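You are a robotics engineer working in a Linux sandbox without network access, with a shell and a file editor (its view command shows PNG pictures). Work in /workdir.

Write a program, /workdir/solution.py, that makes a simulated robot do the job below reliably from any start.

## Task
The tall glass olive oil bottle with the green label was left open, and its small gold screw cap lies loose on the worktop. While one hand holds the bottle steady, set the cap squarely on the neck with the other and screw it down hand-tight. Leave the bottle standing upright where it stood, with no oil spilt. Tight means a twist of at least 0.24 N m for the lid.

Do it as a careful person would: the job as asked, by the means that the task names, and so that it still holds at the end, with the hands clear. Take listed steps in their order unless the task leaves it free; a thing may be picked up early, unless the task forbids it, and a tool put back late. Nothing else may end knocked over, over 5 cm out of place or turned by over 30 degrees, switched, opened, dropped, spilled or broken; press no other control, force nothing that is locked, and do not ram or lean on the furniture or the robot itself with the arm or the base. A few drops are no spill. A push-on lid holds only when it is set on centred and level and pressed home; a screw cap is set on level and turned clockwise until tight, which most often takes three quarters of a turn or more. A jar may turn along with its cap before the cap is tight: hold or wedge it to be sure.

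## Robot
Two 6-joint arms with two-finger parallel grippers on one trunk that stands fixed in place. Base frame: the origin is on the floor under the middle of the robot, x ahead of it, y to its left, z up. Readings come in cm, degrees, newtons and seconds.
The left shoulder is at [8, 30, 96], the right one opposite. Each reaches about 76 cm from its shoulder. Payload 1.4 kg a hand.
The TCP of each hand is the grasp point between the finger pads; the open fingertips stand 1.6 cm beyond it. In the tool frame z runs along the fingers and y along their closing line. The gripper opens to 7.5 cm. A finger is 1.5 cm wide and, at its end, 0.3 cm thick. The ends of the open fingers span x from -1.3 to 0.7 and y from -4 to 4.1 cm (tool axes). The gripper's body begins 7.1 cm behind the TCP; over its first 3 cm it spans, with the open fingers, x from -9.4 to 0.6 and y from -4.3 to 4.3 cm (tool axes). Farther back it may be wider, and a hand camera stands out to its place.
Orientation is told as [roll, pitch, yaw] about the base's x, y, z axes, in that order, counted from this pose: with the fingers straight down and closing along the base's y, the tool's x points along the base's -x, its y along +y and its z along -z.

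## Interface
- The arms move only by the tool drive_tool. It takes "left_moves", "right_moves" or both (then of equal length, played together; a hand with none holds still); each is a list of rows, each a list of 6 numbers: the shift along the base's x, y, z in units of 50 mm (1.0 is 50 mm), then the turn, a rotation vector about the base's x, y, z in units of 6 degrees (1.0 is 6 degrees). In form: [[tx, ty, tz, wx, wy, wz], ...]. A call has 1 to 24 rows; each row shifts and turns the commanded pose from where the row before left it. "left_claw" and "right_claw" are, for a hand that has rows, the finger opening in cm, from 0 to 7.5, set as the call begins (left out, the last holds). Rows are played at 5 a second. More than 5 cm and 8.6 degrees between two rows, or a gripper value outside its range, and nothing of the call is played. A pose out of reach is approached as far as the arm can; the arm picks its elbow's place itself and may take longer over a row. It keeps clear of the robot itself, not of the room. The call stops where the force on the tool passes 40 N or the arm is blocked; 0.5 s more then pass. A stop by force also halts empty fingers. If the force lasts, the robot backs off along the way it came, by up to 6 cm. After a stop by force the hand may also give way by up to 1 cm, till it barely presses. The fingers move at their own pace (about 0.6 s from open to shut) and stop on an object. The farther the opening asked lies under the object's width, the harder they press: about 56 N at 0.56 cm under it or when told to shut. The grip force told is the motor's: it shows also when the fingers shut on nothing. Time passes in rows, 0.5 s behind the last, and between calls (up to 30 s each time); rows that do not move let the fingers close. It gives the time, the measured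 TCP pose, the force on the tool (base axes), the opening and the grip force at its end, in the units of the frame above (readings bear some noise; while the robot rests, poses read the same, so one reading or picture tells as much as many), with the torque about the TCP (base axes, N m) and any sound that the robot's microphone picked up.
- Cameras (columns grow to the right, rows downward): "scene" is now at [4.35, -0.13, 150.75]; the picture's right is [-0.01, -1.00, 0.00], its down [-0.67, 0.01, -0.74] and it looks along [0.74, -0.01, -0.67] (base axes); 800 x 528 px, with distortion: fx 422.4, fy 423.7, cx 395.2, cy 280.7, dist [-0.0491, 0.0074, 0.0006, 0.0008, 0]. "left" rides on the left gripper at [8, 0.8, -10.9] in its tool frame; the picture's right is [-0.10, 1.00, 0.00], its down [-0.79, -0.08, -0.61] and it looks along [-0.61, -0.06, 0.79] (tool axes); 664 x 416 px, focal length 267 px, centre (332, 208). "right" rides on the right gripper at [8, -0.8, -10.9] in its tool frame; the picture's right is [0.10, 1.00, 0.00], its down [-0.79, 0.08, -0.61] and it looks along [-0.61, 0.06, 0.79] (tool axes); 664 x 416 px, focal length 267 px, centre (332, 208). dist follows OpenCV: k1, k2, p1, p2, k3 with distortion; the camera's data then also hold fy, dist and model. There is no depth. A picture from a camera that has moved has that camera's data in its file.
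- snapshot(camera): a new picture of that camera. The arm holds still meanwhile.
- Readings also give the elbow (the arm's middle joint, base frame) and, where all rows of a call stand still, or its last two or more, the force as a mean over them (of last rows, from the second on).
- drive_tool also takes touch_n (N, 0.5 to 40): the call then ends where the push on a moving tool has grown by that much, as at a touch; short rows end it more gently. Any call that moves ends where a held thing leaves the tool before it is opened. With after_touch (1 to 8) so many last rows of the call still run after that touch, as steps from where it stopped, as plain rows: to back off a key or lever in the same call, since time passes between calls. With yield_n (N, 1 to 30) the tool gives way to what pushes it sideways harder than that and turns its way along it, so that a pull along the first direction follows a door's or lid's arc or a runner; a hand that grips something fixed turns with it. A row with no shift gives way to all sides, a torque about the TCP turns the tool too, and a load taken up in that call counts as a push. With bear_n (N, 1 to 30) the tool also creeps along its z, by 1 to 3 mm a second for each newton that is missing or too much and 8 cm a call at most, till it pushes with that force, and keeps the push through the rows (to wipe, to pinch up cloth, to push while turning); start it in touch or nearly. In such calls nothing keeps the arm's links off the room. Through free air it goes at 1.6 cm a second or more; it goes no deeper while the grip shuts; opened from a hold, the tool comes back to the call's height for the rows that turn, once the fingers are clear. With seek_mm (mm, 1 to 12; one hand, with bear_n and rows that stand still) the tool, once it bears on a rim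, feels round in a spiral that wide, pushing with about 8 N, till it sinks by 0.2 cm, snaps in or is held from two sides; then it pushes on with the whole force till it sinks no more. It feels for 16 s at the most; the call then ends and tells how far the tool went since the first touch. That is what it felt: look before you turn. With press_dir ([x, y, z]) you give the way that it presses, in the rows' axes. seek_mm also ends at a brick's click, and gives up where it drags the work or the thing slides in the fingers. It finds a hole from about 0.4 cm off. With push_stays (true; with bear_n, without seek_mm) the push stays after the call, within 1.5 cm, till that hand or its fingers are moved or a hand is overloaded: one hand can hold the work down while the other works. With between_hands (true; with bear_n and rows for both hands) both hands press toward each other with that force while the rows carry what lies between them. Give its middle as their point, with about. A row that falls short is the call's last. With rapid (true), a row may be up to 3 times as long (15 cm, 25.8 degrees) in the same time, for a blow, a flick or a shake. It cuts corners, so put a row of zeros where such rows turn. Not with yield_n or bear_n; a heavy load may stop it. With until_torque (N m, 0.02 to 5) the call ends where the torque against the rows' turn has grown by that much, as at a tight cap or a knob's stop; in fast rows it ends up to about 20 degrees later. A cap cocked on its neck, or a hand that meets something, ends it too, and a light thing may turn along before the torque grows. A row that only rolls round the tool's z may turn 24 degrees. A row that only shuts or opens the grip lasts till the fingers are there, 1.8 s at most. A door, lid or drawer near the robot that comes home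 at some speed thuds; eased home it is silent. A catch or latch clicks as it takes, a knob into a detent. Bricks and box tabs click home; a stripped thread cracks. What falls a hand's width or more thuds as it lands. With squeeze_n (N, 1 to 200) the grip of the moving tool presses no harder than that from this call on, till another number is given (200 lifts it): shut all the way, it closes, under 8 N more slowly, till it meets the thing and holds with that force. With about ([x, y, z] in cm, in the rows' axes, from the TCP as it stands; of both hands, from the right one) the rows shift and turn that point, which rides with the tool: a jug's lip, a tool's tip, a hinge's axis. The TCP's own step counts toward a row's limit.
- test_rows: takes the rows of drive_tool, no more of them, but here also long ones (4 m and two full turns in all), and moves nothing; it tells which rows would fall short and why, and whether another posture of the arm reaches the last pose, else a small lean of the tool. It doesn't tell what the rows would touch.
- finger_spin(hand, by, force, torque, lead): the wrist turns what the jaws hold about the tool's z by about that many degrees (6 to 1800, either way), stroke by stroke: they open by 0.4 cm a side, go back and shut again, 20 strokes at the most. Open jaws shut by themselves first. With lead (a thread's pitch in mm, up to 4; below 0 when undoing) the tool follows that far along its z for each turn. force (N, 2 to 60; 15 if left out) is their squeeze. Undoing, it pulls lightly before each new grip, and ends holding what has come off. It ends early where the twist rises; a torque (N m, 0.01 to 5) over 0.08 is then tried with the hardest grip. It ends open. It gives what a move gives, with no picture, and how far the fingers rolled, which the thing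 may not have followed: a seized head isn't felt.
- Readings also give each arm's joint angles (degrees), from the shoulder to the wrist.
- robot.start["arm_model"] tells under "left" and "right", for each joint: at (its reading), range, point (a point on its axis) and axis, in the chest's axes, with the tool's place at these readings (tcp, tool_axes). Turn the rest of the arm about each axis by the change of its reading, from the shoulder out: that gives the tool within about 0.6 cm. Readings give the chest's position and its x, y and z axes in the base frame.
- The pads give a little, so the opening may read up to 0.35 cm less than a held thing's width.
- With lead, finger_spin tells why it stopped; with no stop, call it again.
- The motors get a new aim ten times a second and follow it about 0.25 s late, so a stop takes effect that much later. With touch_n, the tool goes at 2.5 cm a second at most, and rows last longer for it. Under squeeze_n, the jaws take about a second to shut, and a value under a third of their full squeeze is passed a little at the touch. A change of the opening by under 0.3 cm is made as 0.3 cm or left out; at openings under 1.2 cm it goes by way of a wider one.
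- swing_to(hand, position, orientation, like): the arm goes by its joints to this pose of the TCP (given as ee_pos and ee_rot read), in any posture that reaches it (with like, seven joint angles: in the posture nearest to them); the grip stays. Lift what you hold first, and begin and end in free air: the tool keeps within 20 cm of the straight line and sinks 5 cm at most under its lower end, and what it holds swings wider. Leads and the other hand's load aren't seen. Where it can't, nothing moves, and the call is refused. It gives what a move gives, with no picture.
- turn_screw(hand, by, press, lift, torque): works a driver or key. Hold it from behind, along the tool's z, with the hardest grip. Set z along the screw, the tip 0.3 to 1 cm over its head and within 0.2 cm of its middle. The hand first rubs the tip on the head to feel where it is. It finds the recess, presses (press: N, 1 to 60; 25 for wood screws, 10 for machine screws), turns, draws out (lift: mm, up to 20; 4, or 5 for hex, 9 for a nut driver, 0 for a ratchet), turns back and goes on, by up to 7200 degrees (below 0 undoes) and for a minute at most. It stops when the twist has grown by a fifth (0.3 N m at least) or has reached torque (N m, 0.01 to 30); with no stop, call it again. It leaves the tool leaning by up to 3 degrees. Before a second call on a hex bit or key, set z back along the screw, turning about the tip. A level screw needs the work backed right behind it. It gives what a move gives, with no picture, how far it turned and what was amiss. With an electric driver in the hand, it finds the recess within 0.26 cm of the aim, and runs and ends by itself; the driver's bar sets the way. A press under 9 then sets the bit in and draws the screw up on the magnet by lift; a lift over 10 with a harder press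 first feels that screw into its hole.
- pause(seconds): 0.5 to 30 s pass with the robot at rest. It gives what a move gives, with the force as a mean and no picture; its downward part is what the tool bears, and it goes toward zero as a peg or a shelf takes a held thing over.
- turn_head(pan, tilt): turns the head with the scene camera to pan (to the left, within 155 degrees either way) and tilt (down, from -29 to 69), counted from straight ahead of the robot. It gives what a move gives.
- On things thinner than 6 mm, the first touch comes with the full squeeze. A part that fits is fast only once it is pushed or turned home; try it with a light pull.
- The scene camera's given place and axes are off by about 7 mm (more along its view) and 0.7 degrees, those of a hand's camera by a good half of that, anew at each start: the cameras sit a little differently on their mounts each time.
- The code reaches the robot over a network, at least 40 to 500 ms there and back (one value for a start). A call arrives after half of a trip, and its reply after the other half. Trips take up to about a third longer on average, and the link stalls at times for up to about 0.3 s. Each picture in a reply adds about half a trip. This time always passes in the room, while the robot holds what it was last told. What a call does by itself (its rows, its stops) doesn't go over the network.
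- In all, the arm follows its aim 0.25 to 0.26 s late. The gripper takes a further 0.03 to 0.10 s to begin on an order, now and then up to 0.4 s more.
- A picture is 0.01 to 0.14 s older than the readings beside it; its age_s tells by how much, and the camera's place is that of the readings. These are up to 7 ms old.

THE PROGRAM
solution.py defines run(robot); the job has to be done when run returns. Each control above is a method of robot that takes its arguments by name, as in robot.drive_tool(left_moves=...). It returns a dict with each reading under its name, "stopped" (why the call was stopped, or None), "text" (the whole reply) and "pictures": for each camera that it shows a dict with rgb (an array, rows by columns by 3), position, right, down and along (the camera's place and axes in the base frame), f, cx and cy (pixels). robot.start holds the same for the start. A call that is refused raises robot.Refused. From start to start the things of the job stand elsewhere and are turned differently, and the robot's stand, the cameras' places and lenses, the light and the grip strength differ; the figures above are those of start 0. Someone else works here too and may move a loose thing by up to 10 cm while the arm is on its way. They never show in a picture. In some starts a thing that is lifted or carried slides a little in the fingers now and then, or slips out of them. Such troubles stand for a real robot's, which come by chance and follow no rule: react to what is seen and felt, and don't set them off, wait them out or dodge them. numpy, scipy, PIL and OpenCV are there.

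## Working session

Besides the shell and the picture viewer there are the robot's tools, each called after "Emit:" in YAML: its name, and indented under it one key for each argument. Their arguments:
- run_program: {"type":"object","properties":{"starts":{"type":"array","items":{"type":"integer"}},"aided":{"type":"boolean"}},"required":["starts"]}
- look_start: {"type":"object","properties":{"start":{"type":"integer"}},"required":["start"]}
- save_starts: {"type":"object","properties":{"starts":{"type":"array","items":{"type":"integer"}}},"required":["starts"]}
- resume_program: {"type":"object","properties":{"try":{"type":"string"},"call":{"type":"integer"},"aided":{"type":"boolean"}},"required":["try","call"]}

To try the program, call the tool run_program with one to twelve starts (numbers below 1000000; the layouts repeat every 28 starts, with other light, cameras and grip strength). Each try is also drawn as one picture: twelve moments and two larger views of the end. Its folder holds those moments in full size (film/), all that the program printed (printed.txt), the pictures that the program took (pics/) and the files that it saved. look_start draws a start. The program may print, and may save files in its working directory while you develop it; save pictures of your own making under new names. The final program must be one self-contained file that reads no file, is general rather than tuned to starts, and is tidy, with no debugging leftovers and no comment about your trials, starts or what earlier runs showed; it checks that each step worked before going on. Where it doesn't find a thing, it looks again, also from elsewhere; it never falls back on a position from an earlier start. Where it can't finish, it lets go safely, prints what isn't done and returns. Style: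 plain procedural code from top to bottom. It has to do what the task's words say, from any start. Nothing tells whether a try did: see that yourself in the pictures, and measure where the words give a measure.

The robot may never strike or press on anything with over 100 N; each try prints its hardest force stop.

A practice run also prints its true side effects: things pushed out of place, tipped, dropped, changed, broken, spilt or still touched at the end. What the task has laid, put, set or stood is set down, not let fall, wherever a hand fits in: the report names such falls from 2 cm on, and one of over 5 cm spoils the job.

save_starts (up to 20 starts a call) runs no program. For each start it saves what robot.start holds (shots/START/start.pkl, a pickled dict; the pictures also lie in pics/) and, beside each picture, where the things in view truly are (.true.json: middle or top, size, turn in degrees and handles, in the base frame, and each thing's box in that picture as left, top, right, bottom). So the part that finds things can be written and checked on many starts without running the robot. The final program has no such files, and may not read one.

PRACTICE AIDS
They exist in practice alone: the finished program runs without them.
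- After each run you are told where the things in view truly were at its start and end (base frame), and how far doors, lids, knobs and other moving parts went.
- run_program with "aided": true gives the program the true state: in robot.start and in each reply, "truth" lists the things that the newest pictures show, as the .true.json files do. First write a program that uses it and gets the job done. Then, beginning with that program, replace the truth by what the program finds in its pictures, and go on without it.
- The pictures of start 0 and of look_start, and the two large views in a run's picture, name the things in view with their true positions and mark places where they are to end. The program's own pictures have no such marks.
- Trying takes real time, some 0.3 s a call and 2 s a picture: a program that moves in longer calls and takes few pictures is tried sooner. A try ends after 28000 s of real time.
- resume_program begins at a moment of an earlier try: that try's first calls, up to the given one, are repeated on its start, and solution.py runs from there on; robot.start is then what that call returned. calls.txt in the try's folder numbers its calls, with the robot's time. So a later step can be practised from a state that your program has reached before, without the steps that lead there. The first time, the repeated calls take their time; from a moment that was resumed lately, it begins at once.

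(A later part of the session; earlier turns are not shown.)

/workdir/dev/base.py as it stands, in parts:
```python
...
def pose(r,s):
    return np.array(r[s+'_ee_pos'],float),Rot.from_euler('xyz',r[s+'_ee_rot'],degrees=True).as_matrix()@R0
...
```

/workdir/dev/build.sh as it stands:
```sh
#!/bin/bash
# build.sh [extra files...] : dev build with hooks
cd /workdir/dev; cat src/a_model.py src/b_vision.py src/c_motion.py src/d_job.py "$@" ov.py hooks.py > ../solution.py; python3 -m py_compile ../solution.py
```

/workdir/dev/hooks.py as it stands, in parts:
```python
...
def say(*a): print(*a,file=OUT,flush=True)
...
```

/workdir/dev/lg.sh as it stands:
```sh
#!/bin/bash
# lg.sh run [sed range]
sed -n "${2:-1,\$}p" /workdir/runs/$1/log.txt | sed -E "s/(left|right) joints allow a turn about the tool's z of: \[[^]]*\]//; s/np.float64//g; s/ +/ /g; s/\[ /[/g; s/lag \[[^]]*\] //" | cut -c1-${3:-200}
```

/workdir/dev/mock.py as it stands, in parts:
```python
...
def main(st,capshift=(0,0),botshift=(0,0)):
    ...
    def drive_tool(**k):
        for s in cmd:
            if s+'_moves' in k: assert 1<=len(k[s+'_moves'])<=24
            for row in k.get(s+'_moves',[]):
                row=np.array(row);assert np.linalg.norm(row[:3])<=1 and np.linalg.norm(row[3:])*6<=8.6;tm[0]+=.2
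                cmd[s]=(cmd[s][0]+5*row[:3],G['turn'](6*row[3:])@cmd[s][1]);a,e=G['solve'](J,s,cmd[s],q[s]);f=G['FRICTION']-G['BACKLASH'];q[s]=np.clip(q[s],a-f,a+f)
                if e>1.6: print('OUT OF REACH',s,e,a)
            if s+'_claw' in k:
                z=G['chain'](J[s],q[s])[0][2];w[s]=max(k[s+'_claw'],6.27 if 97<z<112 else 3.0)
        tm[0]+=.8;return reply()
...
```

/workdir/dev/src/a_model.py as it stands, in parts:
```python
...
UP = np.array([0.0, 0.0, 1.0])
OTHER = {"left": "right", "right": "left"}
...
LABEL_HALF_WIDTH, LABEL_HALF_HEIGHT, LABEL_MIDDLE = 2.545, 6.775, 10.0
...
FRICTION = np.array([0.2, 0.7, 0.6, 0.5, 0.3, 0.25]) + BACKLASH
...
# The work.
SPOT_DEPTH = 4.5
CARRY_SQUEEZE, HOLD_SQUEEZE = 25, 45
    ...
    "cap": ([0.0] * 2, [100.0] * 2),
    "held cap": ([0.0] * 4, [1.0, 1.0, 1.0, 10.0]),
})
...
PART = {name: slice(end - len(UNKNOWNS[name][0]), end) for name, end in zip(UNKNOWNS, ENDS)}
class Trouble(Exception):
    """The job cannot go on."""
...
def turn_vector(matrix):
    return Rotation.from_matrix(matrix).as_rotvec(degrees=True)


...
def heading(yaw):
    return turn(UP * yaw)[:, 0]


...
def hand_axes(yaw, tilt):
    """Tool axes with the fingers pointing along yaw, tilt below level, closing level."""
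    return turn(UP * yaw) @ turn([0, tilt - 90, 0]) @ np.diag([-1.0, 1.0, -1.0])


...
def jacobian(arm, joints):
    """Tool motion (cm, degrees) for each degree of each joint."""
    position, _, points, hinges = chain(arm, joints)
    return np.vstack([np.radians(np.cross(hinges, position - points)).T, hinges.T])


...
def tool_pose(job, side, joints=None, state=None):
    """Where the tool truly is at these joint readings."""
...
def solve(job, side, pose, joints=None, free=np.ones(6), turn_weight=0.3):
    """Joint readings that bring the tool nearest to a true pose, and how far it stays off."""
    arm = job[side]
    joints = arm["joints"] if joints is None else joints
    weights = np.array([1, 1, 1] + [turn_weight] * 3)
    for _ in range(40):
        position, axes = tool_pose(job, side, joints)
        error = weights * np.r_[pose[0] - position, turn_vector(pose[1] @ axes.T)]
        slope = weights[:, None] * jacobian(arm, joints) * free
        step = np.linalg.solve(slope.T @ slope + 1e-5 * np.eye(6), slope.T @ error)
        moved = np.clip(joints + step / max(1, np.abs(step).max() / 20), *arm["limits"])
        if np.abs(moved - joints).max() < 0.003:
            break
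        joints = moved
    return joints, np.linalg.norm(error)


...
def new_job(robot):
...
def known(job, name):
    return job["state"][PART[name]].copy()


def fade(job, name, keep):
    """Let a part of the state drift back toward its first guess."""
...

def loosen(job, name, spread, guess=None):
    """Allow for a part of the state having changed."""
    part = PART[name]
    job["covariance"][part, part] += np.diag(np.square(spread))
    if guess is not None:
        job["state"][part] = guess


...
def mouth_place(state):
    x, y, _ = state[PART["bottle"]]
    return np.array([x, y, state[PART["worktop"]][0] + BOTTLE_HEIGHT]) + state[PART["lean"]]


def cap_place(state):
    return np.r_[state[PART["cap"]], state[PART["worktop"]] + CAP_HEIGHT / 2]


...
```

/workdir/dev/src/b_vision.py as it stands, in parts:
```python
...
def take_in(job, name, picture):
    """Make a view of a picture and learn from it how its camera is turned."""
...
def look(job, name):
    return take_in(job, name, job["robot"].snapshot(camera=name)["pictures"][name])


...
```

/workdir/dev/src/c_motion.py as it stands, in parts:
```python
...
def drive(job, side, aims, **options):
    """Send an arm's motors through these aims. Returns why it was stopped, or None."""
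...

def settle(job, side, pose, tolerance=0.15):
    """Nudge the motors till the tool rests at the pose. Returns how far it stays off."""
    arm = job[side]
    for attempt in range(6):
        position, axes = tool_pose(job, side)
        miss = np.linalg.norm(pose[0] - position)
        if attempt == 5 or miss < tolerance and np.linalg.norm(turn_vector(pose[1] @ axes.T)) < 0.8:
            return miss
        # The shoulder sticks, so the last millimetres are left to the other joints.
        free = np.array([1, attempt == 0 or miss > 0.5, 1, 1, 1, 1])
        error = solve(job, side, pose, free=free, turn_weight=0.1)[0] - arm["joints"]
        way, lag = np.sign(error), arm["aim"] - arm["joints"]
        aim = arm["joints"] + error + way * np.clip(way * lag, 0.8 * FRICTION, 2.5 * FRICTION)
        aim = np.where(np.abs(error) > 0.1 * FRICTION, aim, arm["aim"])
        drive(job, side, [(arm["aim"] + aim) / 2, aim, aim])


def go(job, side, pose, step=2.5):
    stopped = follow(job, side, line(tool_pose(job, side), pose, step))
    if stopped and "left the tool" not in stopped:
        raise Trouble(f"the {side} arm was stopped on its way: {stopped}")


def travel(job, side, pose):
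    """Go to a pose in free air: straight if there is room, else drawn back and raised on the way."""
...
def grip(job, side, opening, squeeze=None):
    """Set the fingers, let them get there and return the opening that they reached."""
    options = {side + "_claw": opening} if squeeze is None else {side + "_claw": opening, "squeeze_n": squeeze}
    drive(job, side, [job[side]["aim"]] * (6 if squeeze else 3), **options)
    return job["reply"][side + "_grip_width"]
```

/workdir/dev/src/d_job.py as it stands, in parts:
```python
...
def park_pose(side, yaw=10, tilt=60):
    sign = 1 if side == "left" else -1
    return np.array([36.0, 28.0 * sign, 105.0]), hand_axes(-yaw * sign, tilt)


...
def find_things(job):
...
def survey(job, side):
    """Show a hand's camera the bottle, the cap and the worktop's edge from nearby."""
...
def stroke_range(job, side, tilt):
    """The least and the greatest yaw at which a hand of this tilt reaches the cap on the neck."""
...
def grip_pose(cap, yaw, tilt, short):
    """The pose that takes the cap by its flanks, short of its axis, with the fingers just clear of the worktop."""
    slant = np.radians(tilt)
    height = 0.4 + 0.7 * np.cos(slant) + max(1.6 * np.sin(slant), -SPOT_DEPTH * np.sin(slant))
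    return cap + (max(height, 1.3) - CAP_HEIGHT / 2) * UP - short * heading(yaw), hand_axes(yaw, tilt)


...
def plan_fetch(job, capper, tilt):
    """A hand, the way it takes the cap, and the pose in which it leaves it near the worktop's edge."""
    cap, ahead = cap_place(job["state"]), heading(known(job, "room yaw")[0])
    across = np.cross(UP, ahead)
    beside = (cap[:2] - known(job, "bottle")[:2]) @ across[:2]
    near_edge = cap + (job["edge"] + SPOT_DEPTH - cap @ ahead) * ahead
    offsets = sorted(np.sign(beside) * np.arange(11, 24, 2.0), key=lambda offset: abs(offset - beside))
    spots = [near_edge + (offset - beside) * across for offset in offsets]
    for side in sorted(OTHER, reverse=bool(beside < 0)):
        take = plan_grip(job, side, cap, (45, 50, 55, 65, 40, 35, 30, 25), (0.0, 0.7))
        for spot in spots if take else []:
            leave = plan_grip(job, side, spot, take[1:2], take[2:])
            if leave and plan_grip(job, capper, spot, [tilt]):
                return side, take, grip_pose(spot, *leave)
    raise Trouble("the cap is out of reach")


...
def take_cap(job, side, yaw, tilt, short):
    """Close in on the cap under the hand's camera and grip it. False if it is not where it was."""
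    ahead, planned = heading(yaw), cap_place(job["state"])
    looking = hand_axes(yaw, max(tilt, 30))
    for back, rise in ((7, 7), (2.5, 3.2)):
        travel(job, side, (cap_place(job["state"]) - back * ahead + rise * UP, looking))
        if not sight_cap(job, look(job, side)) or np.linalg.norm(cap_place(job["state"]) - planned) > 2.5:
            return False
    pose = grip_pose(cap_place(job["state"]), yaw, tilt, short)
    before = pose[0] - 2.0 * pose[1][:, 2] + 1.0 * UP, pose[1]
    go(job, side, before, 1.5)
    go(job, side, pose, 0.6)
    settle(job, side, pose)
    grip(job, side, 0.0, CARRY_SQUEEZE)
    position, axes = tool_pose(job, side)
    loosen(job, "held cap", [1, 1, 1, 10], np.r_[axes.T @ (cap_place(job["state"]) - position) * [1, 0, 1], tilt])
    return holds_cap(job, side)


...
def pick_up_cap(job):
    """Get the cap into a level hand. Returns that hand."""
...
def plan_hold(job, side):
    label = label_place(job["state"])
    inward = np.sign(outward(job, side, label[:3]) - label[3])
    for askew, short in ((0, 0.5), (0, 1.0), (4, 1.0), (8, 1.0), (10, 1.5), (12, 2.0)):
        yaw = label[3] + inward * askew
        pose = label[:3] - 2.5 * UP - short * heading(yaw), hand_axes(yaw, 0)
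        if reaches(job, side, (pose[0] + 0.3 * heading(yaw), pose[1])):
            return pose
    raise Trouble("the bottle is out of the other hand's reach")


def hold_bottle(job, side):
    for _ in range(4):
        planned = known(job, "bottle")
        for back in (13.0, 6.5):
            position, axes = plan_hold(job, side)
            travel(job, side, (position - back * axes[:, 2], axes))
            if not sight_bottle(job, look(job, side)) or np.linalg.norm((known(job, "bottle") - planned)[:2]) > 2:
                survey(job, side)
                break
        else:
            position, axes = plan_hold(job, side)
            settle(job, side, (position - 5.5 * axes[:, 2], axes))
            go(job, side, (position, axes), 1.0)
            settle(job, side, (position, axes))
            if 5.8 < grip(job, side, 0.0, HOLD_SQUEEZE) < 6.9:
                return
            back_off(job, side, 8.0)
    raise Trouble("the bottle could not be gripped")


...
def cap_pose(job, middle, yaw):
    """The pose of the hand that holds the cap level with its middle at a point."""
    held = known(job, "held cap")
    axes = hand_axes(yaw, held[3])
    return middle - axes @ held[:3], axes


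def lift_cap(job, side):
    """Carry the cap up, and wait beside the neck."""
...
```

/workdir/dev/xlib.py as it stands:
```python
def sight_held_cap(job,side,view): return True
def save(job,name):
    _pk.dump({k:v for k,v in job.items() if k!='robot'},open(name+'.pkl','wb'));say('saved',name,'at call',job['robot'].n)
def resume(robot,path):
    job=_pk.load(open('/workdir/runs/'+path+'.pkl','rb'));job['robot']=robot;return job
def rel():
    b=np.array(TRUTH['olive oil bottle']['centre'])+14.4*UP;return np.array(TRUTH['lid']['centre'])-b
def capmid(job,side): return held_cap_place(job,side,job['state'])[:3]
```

View /workdir/runs/009_start2/film.png

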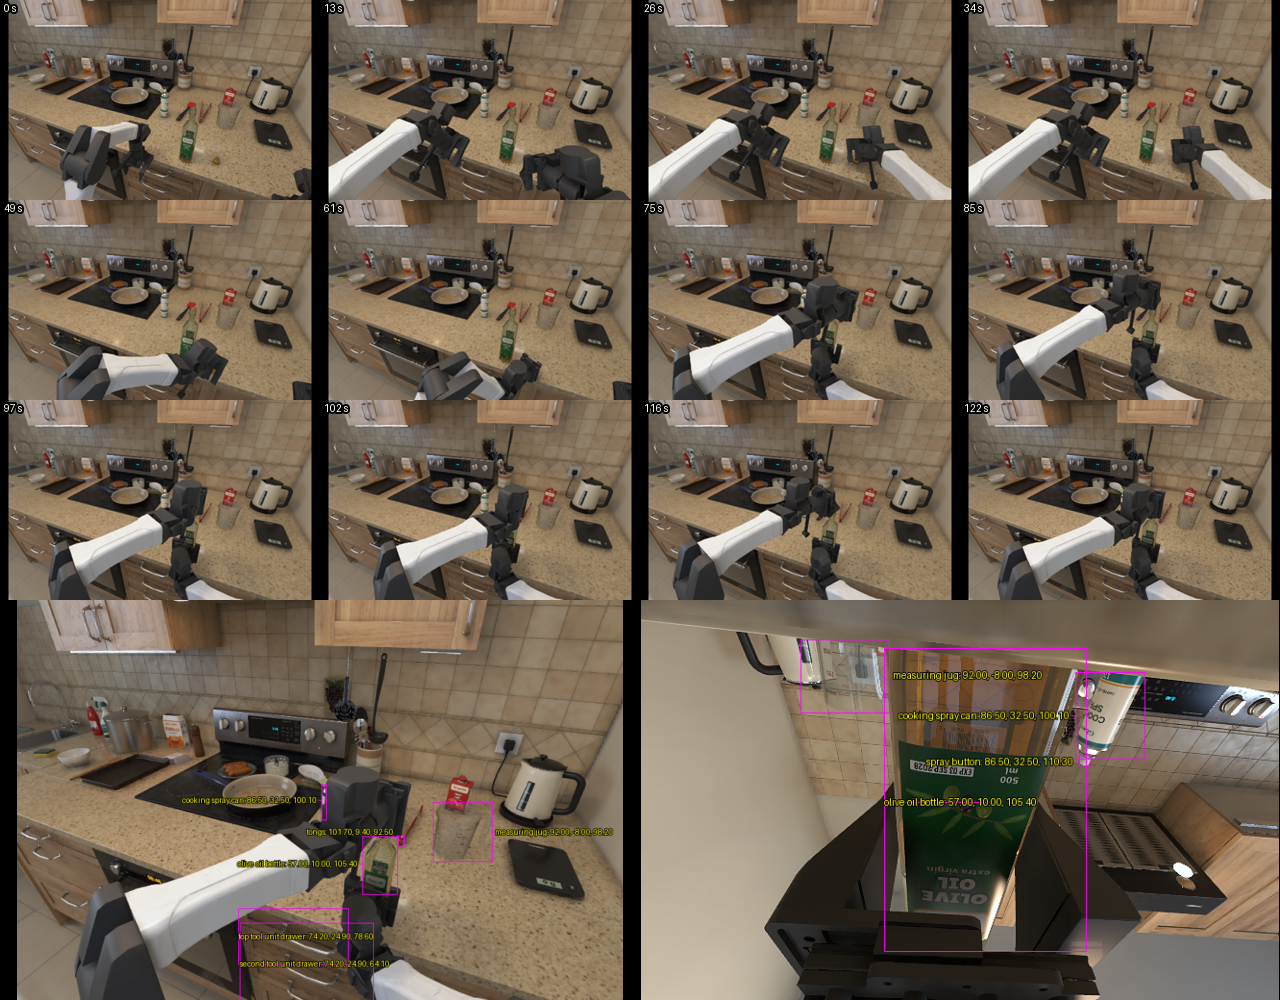

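```bash
cd /workdir/dev; grep -E "^#(1[4-9]|20) " ../runs/008_start16/log.txt | cut -c1-130; python3 - <<'E'
p='src/a_model.py';s=open(p).read()
s=s.replace('''        slope = weights[:, None] * jacobian(arm, joints) * free
        step = np.linalg.solve(slope.T @ slope + 1e-5 * np.eye(6), slope.T @ error)
        moved''','''        slope = weights[:, None] * jacobian(arm, joints) * free
        for _ in range(2):
            step = np.linalg.solve(slope.T @ slope + 1e-5 * np.eye(6), slope.T @ error)
            slope = slope * np.where(step > 0, joints < arm["limits"][1], joints > arm["limits"][0])
        moved''')
open(p,'w').write(s)
p='src/d_job.py';s=open(p).read()
s=s.replace('''    height = 0.4 + 0.7 * np.cos(slant) + max(1.6 * np.sin(slant), -SPOT_DEPTH * np.sin(slant))
''','''    height = 0.3 + 0.7 * np.cos(slant) + max(1.45 * np.sin(slant), -SPOT_DEPTH * np.sin(slant))
''')
s=s.replace('(45, 50, 55, 65, 40, 35, 30, 25), (0.0, 0.7))','(40, 45, 50, 60, 35, 30, 25), (0.3, 0.7))')
s=s.replace('''        pose = label[:3] - 2.5 * UP - short * heading(yaw), hand_axes(yaw, 0)
''','''        pose = label[:3] + (HOLD_HEIGHT - LABEL_MIDDLE) * UP - short * heading(yaw), hand_axes(yaw, 0)
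''')
s=s.replace('''            travel(job, side, (position - back * axes[:, 2], axes))
''','''            travel(job, side, (position - back * axes[:, 2] + 5 * UP, axes))
''').replace('for back in (13.0, 6.5):','for back in (14.0, 8.0):')
s=s.replace('''            settle(job, side, (position - 5.5 * axes[:, 2], axes))
''','''            go(job, side, (position - 5.5 * axes[:, 2], axes), 1.5)
            settle(job, side, (position - 5.5 * axes[:, 2], axes))
''')
s=s.replace('''    grip(job, side, 0.0, CARRY_SQUEEZE)
''','''    grip(job, side, 0.0, CARRY_SQUEEZE)
    loosen(job, "cap", [0.7, 0.7])
''')
open(p,'w').write(s)
p='src/a_model.py';s=open(p).read()
s=s.replace('SPOT_DEPTH = 4.5','SPOT_DEPTH, HOLD_HEIGHT = 4.5, 3.0')
open(p,'w').write(s)
p='src/c_motion.py';s=open(p).read()
s=s.replace('''        raise Trouble(f"the {side} arm was stopped on its way: {stopped}")
''','''        raise Trouble(f"the {side} arm was stopped on its way: {stopped}")
''')
open(p,'w').write(s)
E
cat > e5.py <<'E'
def run(robot):
    job=new_job(robot)
    for side in OTHER: take_in(job,side,robot.start['pictures'][side])
    find_things(job)
    for side in OTHER: go(job,side,park_pose(side))
    for side in OTHER:
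        survey(job,side);travel(job,side,park_pose(side))
    side=pick_up_cap(job);say('capper',side,known(job,'held cap'));job['capper']=side
    lift_cap(job,side);look(job,side)
    hold_bottle(job,OTHER[side]);look(job,side)
    M=mouth_place(job['state']);lo,hi=stroke_range(job,side,known(job,'held cap')[3]);say('range',lo,hi)
    for yaw,up in ((lo+12,3),(hi-12,3),((lo+hi)/2,3),((lo+hi)/2,2.2)):
        P=cap_pose(job,M+up*UP,yaw);go(job,side,P,1.5);settle(job,side,P);look(job,side)
        if TRUTH: say('   est rel',capmid(job,side)-mouth_place(job['state']),'true rel',rel())
    save(job,'hover')
E
./build.sh xlib.py e5.py; python3 mock.py 14 16 0 21 1
```

```text
#14 t29.9 r n2 p [ 68.7  -14.46  95.12] a [13.5 39.8 -0.2] lag [ 0.18  0.67 -0.63  0.75 -0.03  0.21] F [10.  3.  3.] T [-0.05  0.0
#15 t31.9 r n6 p [ 70.14 -14.07  93.08] a [13.7 39.9 -0.1] lag [ 0.08  0.54  0.26 -0.11 -0.43 -0.04] F [-1.  0.  0.] T [ 0.05 -0.0
#16 t33.4 r n3 p [ 70.11 -13.91  92.74] a [14.  40.   0.1] lag [-0.01 -0.77  0.7  -0.44 -0.36 -0.21] F [6. 1. 0.] T [ 0.02  0.03 -
#17 t34.8 r n3 p [ 70.1  -13.97  93.01] a [14.  39.8 -0. ] lag [-0.22 -0.41 -0.91  0.74  0.28 -0.12] F [ 3.  2. -0.] T [ 0.05  0.0
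#18 t36.2 r n3 p [ 70.1  -14.01  92.46] a [13.8 39.9 -0.1] lag [-0.3  -0.34 -0.46  0.47  0.18  0.23] F [9. 2. 2.] T [-0.04  0.06 -
#19 t37.6 r n3 p [ 69.96 -14.09  92.9 ] a [14.  40.2  0.3] lag [-0.26 -0.15 -0.48 -0.01 -0.05  0.06] F [ 1.  1. -1.] T [-0.01  0.0
#20 t39.0 r n3 p [ 70.04 -14.14  92.45] a [13.6 40.1 -0.1] lag [ 0.13 -0.24  0.   -0.19  0.04 -0.25] F [7. 1. 1.] T [-0.02  0.06  
14 FAIL Trouble('the bottle could not be gripped')
16 FAIL Trouble('the bottle could not be gripped')
0 FAIL Trouble('the bottle could not be gripped')
21 FAIL Trouble('the bottle could not be gripped')
1 FAIL Trouble('the bottle could not be gripped')
```

```bash
cd /workdir/dev; python3 - <<'E'
p='mock.py';s=open(p).read()
s=s.replace("z=G['chain'](J[s],q[s])[0][2];w[s]=max(k[s+'_claw'],6.27 if 97<z<112 else 3.0)","P=G['chain'](J[s],q[s])[0];w[s]=max(k[s+'_claw'],6.27 if P[2]<112 and np.linalg.norm(P[:2]-W['b'])<3 else 3.15)")
open(p,'w').write(s)
p='src/c_motion.py';s=open(p).read()
a=s.index('def settle(');b=s.index('def go(')
s=s[:a]+'''def pose_error(pose, goal):
    return np.linalg.norm(goal[0] - pose[0]), np.linalg.norm(turn_vector(goal[1] @ pose[1].T))


def settle(job, side, pose, tolerance=0.15):
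    """Nudge the motors till the tool rests at the pose. Returns how far it stays off."""
    arm = job[side]
    for attempt in range(7):
        miss, askew = pose_error(tool_pose(job, side), pose)
        if attempt == 6 or miss < tolerance and askew < 1.5:
            return miss
        # Shoulder and elbow stick and jump, so they are left alone where the other joints will do.
        for free in ([1, 0, 0, 1, 1, 1], [1, 0, 1, 1, 1, 1], [1, 1, 1, 1, 1, 1]):
            goal = solve(job, side, pose, free=np.array(free), turn_weight=0.05)[0]
            miss, askew = pose_error(tool_pose(job, side, goal), pose)
            if miss < 0.7 * tolerance and askew < 1.2:
                break
        error = goal - arm["joints"]
        way, lag = np.sign(error), arm["aim"] - arm["joints"]
        aim = arm["joints"] + error + way * np.clip(way * lag, 0.8 * FRICTION, 2.5 * FRICTION)
        aim = np.where(np.abs(error) > 0.1 * FRICTION, aim, arm["aim"])
        drive(job, side, [(arm["aim"] + aim) / 2, aim, aim])


'''+s[b:]
open(p,'w').write(s)
p='src/d_job.py';s=open(p).read()
s=s.replace('''    position, axes = tool_pose(job, side)
    loosen(job, "held cap", [1, 1, 1, 10], np.r_[axes.T @ (cap_place(job["state"]) - position) * [1, 0, 1], tilt])
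''','''    position, axes = tool_pose(job, side)
    held = np.r_[axes.T @ (cap_place(job["state"]) - position) * [1, 0, 1], -np.degrees(np.arcsin(axes[2, 2]))]
    forget(job, "held cap", held)
''')
open(p,'w').write(s)
p='src/a_model.py';s=open(p).read()
s=s.replace('''def loosen(job, name, spread, guess=None):''','''def forget(job, name, guess):
    """Start a part of the state afresh."""
    fade(job, name, 0.0)
    job["state"][PART[name]] = guess


def loosen(job, name, spread, guess=None):''')
s=s.replace('"held cap": ([0.0] * 4, [1.0, 1.0, 1.0, 10.0])','"held cap": ([0.0] * 4, [0.3, 0.1, 0.3, 2.0])')
open(p,'w').write(s)
E
./build.sh xlib.py e5.py; python3 mock.py 14 16 0 21 1
```

```text
14 77 plan_fetch ('left',) ('right', ((27.93700457486459), 45, 0.3)) capper left [0.3  0.   0.02 3.01] range -53.50448499068687 6.495515009313131 ["plan_hold ('right',) (array([51.5, 10. , 94. ]), array([0., 0., 0.]))"]
16 82 plan_fetch ('right',) ('right', ((14.038350240227084), 40, 0.3)) capper right [ 0.3  -0.   -0.01 -3.03] range 1.1918308885967086 51.19183088859671 ["plan_hold ('left',) (array([66.5,  0. , 94. ]), array([0., 0., 0.]))"]
0 80 plan_fetch ('left',) ('right', ((2.101763662970974), 30, 0.3)) capper left [ 0.3  -0.    0.02  3.01] range -48.16118652948522 11.83881347051478 ["plan_hold ('right',) (array([66.5, 10. , 94. ]), array([0., 0., 0.]))"]
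21 80 plan_fetch ('left',) ('right', ((7.749331121023044), 35, 0.3)) capper left [ 0.3  -0.    0.02  3.01] range -44.97154294259652 15.028457057403477 ["plan_hold ('right',) (array([61.5, 15. , 94. ]), array([0., 0., 0.]))"]
1 70 plan_fetch ('right',) ('right', ((11.491383113776028), 40, 0.3)) capper right [ 0.3  -0.    0.02  3.02] range -3.908643293659477 56.09135670634052 ["plan_hold ('left',) (array([56.5, -5. , 94. ]), array([0., 0., 0.]))"]
```

Emit:
run_program:
  starts: [17,2,16]
  aided: true

```text
start 17: the program ran to its end; ended at 99 s after 60 calls; force stops 0; side effects: oil is still touched; oil/cap is still touched; picture: runs/010_start17/film.png
truly, at the start (base frame, cm): olive oil bottle middle [62.0, 0.0, 105.4], turned -90.0 degrees; oven temperature dial middle [55.2, 53.0, 81.8], turned to 0.0 degrees (shut 0.0, open 260.0); lid middle [65.0, -14.0, 92.0], turned -90.0 degrees; crockery cupboard door middle [59.4, -37.2, 51.4], turned to 0.0 degrees (shut 0.0, open 108.0); top tool unit drawer middle [79.2, 14.9, 78.6], slid to 0.0 (shut 0.0, open 47.5)
truly, at the end (base frame, cm): olive oil bottle middle [62.0, 0.0, 105.4], turned -90.0 degrees; lid middle [62.2, 0.1, 122.3], turned -77.0 degrees; top tool unit drawer middle [79.2, 14.9, 78.6], slid to 0.0 (shut 0.0, open 47.5); second tool unit drawer middle [79.2, 14.9, 64.1], slid to 0.0 (shut 0.0, open 47.5); cooking spray can middle [91.5, 22.5, 100.1], turned -90.0 degrees; spray button middle [91.5, 22.5, 110.3], slid to -0.0 (shut 0.0, open 0.3); measuring jug middle [97.0, -18.0, 98.2], turned -70.0 degrees; silicone spatula middle [103.3, 10.0, 91.8], turned -10.0 degrees
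truly, parts that move: oven temperature dial turns from 0 (shut) to 260 (open) degrees: 0 at the start, 0 to 0 on the way, 0 at the end; crockery cupboard door turns from 0 (shut) to 108 (open) degrees: 0 at the start, 0 to 0 on the way, 0 at the end; top tool unit drawer slides from 0 (shut) to 475 (open) mm: 0 at the start, 0 to 0 on the way, 0 at the end; kitchen scale tare button slides from 0 (shut) to 2 (open) mm: -0 at the start, -0 to -0 on the way, -0 at the end; second tool unit drawer slides from 0 (shut) to 475 (open) mm: 0 at the start, 0 to 0 on the way, 0 at the end; spray button slides from 0 (shut) to 3 (open) mm: -0 at the start, -0 to -0 on the way, -0 at the end

start 2: the program ran to its end; ended at 95 s after 59 calls; force stops 0; side effects: oil is still touched; oil/cap is still touched; picture: runs/010_start2/film.png
truly, at the start (base frame, cm): olive oil bottle middle [57.0, 10.0, 105.4], turned -90.0 degrees; lid middle [60.0, -4.0, 92.0], turned -90.0 degrees; top tool unit drawer middle [74.2, 24.9, 78.6], slid to 0.0 (shut 0.0, open 47.5); crockery cupboard door middle [54.4, -27.2, 51.4], turned to 0.0 degrees (shut 0.0, open 108.0); second tool unit drawer middle [74.2, 24.9, 64.1], slid to 0.0 (shut 0.0, open 47.5)
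truly, at the end (base frame, cm): olive oil bottle middle [57.0, 10.0, 105.4], turned -90.0 degrees; lid middle [56.9, 10.0, 122.0], turned -84.0 degrees; top tool unit drawer middle [74.2, 24.9, 78.6], slid to 0.0 (shut 0.0, open 47.5); second tool unit drawer middle [74.2, 24.9, 64.1], slid to 0.0 (shut 0.0, open 47.5); measuring jug middle [92.0, -8.0, 98.2], turned -70.0 degrees; silicone spatula middle [98.3, 20.0, 91.8], turned -10.0 degrees; tongs middle [101.7, 9.4, 92.5], turned -2.0 degrees
truly, parts that move: top tool unit drawer slides from 0 (shut) to 475 (open) mm: 0 at the start, 0 to 0 on the way, 0 at the end; crockery cupboard door turns from 0 (shut) to 108 (open) degrees: 0 at the start, 0 to 0 on the way, 0 at the end; second tool unit drawer slides from 0 (shut) to 475 (open) mm: 0 at the start, 0 to 0 on the way, 0 at the end; oven temperature dial turns from 0 (shut) to 260 (open) degrees: 0 at the start, 0 to 0 on the way, 0 at the end; kitchen scale tare button slides from 0 (shut) to 2 (open) mm: -0 at the start, -0 to -0 on the way, -0 at the end; spray button slides from 0 (shut) to 3 (open) mm: -0 at the start, -0 to -0 on the way, -0 at the end

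start 16: the program ran to its end; ended at 135 s after 79 calls; force stops 0; side effects: oil is still touched; oil/cap is still touched; picture: runs/010_start16/film.png
truly, at the start (base frame, cm): olive oil bottle middle [67.0, 0.0, 105.4], turned -90.0 degrees; oven temperature dial middle [60.2, 53.0, 81.8], turned to 0.0 degrees (shut 0.0, open 260.0); lid middle [70.0, -14.0, 92.0], turned -90.0 degrees
truly, at the end (base frame, cm): olive oil bottle middle [67.0, 0.0, 105.4], turned -90.0 degrees; lid middle [66.0, -0.4, 121.0], turned -81.0 degrees; top tool unit drawer middle [84.2, 14.9, 78.6], slid to 0.0 (shut 0.0, open 47.5); second tool unit drawer middle [84.2, 14.9, 64.1], slid to 0.0 (shut 0.0, open 47.5); cooking spray can middle [96.5, 22.5, 100.1], turned -90.0 degrees; spray button middle [96.5, 22.5, 110.3], slid to -0.0 (shut 0.0, open 0.3); measuring jug middle [102.0, -18.0, 98.2], turned -70.0 degrees; silicone spatula middle [108.3, 10.0, 91.8], turned -10.0 degrees
truly, parts that move: oven temperature dial turns from 0 (shut) to 260 (open) degrees: 0 at the start, 0 to 0 on the way, 0 at the end; top tool unit drawer slides from 0 (shut) to 475 (open) mm: 0 at the start, 0 to 0 on the way, 0 at the end; kitchen scale tare button slides from 0 (shut) to 2 (open) mm: -0 at the start, -0 to -0 on the way, -0 at the end; second tool unit drawer slides from 0 (shut) to 475 (open) mm: 0 at the start, 0 to 0 on the way, 0 at the end; spray button slides from 0 (shut) to 3 (open) mm: -0 at the start, -0 to -0 on the way, -0 at the end
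```

```bash
cd /workdir; for r in 17 2; do grep -E "est rel|saved|capper|settled|fingers" runs/010_start$r/log.txt | cut -c1-90; done;  dev/lg.sh 010_start16 '1,$' 200 | tail -36; grep -E "^#(6[5-9]|7)" runs/010_start16/log.txt | grep -o "lag \[[^]]*\]"
```

```text
   fingers [] [0. 0. 0.]
   fingers ['right'] [ 0.62  0.25 -0.17]
   fingers ['right', 'left'] [ 0.69 -0.14 -0.75]
   plan_capper () ('right', 3)
   settled 0.08 [-0.07 -0.02 -0.02] [ 0.04 -0.07  0.07]
   settled 0.05 [ 0.05  0.   -0.02] [-0.07 -0.36  0.04]
   plan_capper () ('right', 3)
   settled 0.13 [-0.03  0.02  0.12] [ 0.31 -1.01  0.12]
capper right [0.43 0.   0.04 1.92]
   settled 0.09 [-0.06 -0.03 -0.05] [ 0.07 -0.17 -0.07]
   settled 0.04 [ 0.   -0.04  0.01] [ 0.2   0.33 -0.23]
   settled 0.05 [0.04 0.04 0.01] [0.01 0.08 0.16]
   est rel [0.08 0.02 3.05] true rel [0.2 0.1 3. ]
   settled 0.1 [ 0.01 -0.01  0.1 ] [-0.01  0.07 -0.21]
   est rel [0.01 0.01 3.05] true rel [ 0.1 -0.1  3.1]
   settled 0.11 [-0.04  0.   -0.1 ] [-0.27  0.44 -0.04]
   est rel [-0.03 -0.    2.87] true rel [ 0.1 -0.1  2.9]
   settled 0.29 [-0.01  0.07  0.28] [ 0.27 -0.3  -0.2 ]
   est rel [-0.01  0.05  2.56] true rel [0.2 0.1 2.5]
saved hover at call 60
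   fingers ['left'] [-0.11 -0.3   0.69]
   fingers ['left', 'right'] [-0.02 -0.17  0.7 ]
   plan_capper () ('left', 3)
   settled 0.15 [-0.03 -0.01  0.14] [ 0.09 -0.07 -0.06]
   settled 0.05 [ 0.02 -0.05  0.01] [-0.01 -0.1  -0.2 ]
   plan_capper () ('left', 3)
   settled 0.06 [0.01 0.03 0.05] [0.06 0.03 0.16]
capper left [ 0.25 -0.   -0.06  3.11]
   settled 0.09 [ 0.02 -0.09  0.03] [-0.04 -0.14 -0.33]
   settled 0.15 [ 0.04 -0.09  0.1 ] [ 0.08 -0.25 -0.17]
   settled 0.07 [-0.03  0.03 -0.06] [-0.17  0.43 -0.88]
   est rel [0.04 0.02 2.92] true rel [-0.1  0.3  3.1]
   settled 0.07 [-0.    0.05 -0.05] [0.36 0.14 1.14]
   est rel [0.04 0.04 2.97] true rel [-0.1  0.1  3.1]
   settled 0.06 [-0.06  0.01 -0.02] [0.04 0.04 0.2 ]
   est rel [-0.02 -0.    2.94] true rel [-0.1  0.2  3. ]
   settled 0.1 [-0.   -0.07 -0.07] [-0.1  -0.2  -0.32]
   est rel [ 0.04 -0.09  2.1 ] true rel [-0.1  0.   2.2]
saved hover at call 59
#53 t98.5 r n6 p [67.23 -0.06 123.06] a [13.4 -3.4 0.2] F [-5. -4. -2.] T [0.08 -0.03 0.06] w 2.99 oli[67.0, 0.0, 105.4] y-90 t0 lid[65.3, -0.3, 122.9] y-93 t1
#54 t99.9 r n3 p [67.55 0.03 122.69] a [13.1 -3.3 -0.1] F [1. 0. 1.] T [0.08 0. 0.03] w 2.99 oli[67.0, 0.0, 105.4] y-90 t0 lid[65.6, -0.3, 122.5] y-94 t1
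#55 t101.3 r n3 p [67.51 0.1 122.67] a [13.6 -3.4 -0. ] F [9. 6. 3.] T [-0.03 0.06 -0.03] w 2.99 oli[67.0, 0.0, 105.4] y-90 t0 lid[65.6, -0.1, 122.4] y-93 t1
#56 t102.7 r n3 p [66.95 -0.39 124.91] a [13. -5.6 0.6] F [-1. -1. -1.] T [0.02 -0.04 0.06] w 2.99 oli[67.0, 0.0, 105.4] y-90 t0 lid[65.0, -0.7, 124.6] y-94 t3
#57 t104.1 r n3 p [67.73 0.23 121.55] a [13.5 -2.7 -0.2] F [10. 5. 5.] T [-0.09 0.14 -0.01] w 2.99 oli[67.0, 0.0, 105.4] y-90 t0 lid[65.9, 0.0, 121.3] y-93 t0
#58 t105.6 r n3 p [67.05 -0.19 124.14] a [13.3 -4.9 0.4] F [-5. -4. -3.] T [0. -0.1 0. ] w 2.99 oli[67.0, 0.0, 105.4] y-90 t0 lid[65.1, -0.5, 124.0] y-93 t3
#59 t107.0 r n3 p [67.86 0.29 121.21] a [13.4 -1.9 -0.4] F [-0. -1. -1.] T [0.01 0.01 0.03] w 2.99 oli[67.0, 0.0, 105.4] y-90 t0 lid[65.9, 0.1, 121.1] y-93 t0
 settled 1.84 [0.41 0.31 -1.77] [-0.57 0.69 0.35]
#60 look right True oli[67.0, 0.0, 105.4] y-90 t0 lid[65.9, 0.1, 121.1] y-93 t0
 est rel [0.37 0.33 1.29] true rel [-1.1 0.1 1.3]
#61 t110.8 r n10 p [67.28 -0.04 123.48] a [39.1 -4.1 -0.5] F [-8. -3. -3.] T [0.04 -0.12 -0.07] w 2.99 oli[67.0, 0.0, 105.4] y-90 t0 lid[65.6, -0.9, 123.4] y-68 t2
#62 t112.2 r n3 p [67.42 0.01 122.9 ] a [39. -3.4 -0.2] F [-3. -2. -3.] T [-0.04 -0.04 0.03] w 2.99 oli[67.0, 0.0, 105.4] y-90 t0 lid[65.8, -0.8, 122.7] y-68 t1
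 settled 0.08 [-0.02 0.01 -0.08] [0.33 -0.67 -0.02]
#63 look right True oli[67.0, 0.0, 105.4] y-90 t0 lid[65.7, -0.8, 122.7] y-68 t1
 est rel [-0.1 0.07 2.94] true rel [-1.3 -0.8 2.9]
#64 t114.8 r n6 p [67.74 0.08 122.14] a [26. -2. -0.] F [4. 2. 1.] T [0.05 0.04 0.02] w 2.99 oli[67.0, 0.0, 105.4] y-90 t0 lid[66.0, -0.5, 122.0] y-81 t1
#65 t116.4 r n3 p [67.02 -0.25 124.34] a [25.9 -3.7 0.1] F [-0. -1. 0.] T [0.02 -0.02 0. ] w 2.99 oli[67.0, 0.0, 105.4] y-90 t0 lid[65.2, -0.8, 124.2] y-81 t2
#66 t117.9 r n3 p [67.58 0.16 122.29] a [26.2 -1.8 -0.1] F [3. 1. 2.] T [-0.01 0.08 -0.03] w 2.99 oli[67.0, 0.0, 105.4] y-90 t0 lid[65.8, -0.4, 122.2] y-81 t1
#67 t119.3 r n3 p [67.54 0.08 122.52] a [26.1 -2.2 -0. ] F [3. 1. 0.] T [0.02 -0.05 -0.01] w 2.99 oli[67.0, 0.0, 105.4] y-90 t0 lid[65.8, -0.5, 122.4] y-81 t0
#68 t120.7 r n3 p [67.44 -0.01 122.69] a [26. -2.1 -0. ] F [-3. -1. -3.] T [-0.01 -0.08 -0.02] w 2.99 oli[67.0, 0.0, 105.4] y-90 t0 lid[65.7, -0.6, 122.6] y-81 t0
#69 t122.2 r n3 p [67.31 -0.12 124.25] a [26. -4.6 0.1] F [-5. -2. -3.] T [0.03 -0.04 -0.03] w 2.99 oli[67.0, 0.0, 105.4] y-90 t0 lid[65.5, -0.7, 124.1] y-81 t2
#70 t123.6 r n3 p [67.54 -0.02 122.37] a [26. -1.7 -0.1] F [-5. -4. -3.] T [0.01 -0.08 0.02] w 2.99 oli[67.0, 0.0, 105.4] y-90 t0 lid[65.8, -0.6, 122.4] y-81 t1
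 settled 0.62 [0.09 -0. -0.61] [-0.54 0.86 -0.05]
#71 look right True oli[67.0, 0.0, 105.4] y-90 t0 lid[65.8, -0.6, 122.4] y-81 t1
 est rel [0.06 -0.01 2.51] true rel [-1.2 -0.6 2.6]
#72 t125.4 r n2 p [67.7 0.15 121.06] a [26.1 -1.3 0.1] F [8. 5. 4.] T [-0.06 0.08 -0.05] w 2.99 oli[67.0, 0.0, 105.4] y-90 t0 lid[66.0, -0.4, 120.9] y-81 t1
#73 t126.8 r n3 p [66.9 -0.28 123.9 ] a [26. -3.6 0. ] F [7. 2. 4.] T [0.03 0.03 0.06] w 2.99 oli[67.0, 0.0, 105.4] y-90 t0 lid[65.2, -0.8, 123.7] y-81 t1
#74 t128.3 r n3 p [67.5 0.01 121.68] a [26. -2.1 0. ] F [6. 3. 2.] T [0.01 0.03 0.02] w 2.99 oli[67.0, 0.0, 105.4] y-90 t0 lid[65.8, -0.5, 121.5] y-81 t1
#75 t129.8 r n3 p [67.15 -0.16 123.38] a [26. -3.9 -0. ] F [-3. -1. -2.] T [0.06 -0.01 0.05] w 2.99 oli[67.0, 0.0, 105.4] y-90 t0 lid[65.4, -0.7, 123.2] y-81 t2
#76 t131.2 r n3 p [67.66 0.09 121.23] a [26. -2.1 0.1] F [-4. -2. -4.] T [-0.01 -0.06 -0.01] w 2.99 oli[67.0, 0.0, 105.4] y-90 t0 lid[66.0, -0.4, 121.1] y-81 t1
#77 t132.6 r n3 p [67.09 -0.19 123.41] a [26. -3.7 0.1] F [-6. -3. -4.] T [0.02 -0.01 0.05] w 2.99 oli[67.0, 0.0, 105.4] y-90 t0 lid[65.4, -0.7, 123.3] y-81 t1
#78 t134.1 r n3 p [67.68 0.09 121.09] a [26. -1.9 0. ] F [6. 3. 3.] T [-0.02 0.07 -0.05] w 2.99 oli[67.0, 0.0, 105.4] y-90 t0 lid[66.0, -0.4, 121.0] y-81 t1
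 settled 1.12 [0.23 0.11 -1.09] [-0.3 0.68 -0.02]
#79 look right True oli[67.0, 0.0, 105.4] y-90 t0 lid[66.0, -0.4, 121.0] y-81 t1
 est rel [0.19 0.11 1.15] true rel [-1. -0.4 1.2]
saved hover at call 79
lag [ 0.32  0.5  -0.33 -0.8   0.08 -0.09]
lag [ 0.2   0.58  0.4  -0.03  0.22  0.13]
lag [ 0.12  0.14  0.4  -0.68 -0.14 -0.14]
lag [-0.17  0.43 -1.85  1.17  0.23  0.24]
lag [-0.18  0.6  -2.05  1.06  0.26  0.27]
lag [-0.17  0.64 -0.81  0.11 -0.31  0.2 ]
lag [ 0.15  0.34  0.58 -0.4   0.21 -0.08]
lag [ 0.13 -1.56  0.87 -1.32 -0.11  0.15]
lag [ 0.13 -0.65  0.64 -0.18  0.21 -0.23]
lag [ 0.17 -0.51 -0.27 -0.19  0.23 -0.24]
lag [ 0.15 -0.28  0.94 -0.98  0.25 -0.21]
lag [ 0.16 -0.51 -0.08 -0.59  0.29  0.11]
lag [ 0.15 -0.3   1.29 -0.72  0.25 -0.27]
lag [ 0.17 -0.51  0.05 -0.28  0.24 -0.29]
```

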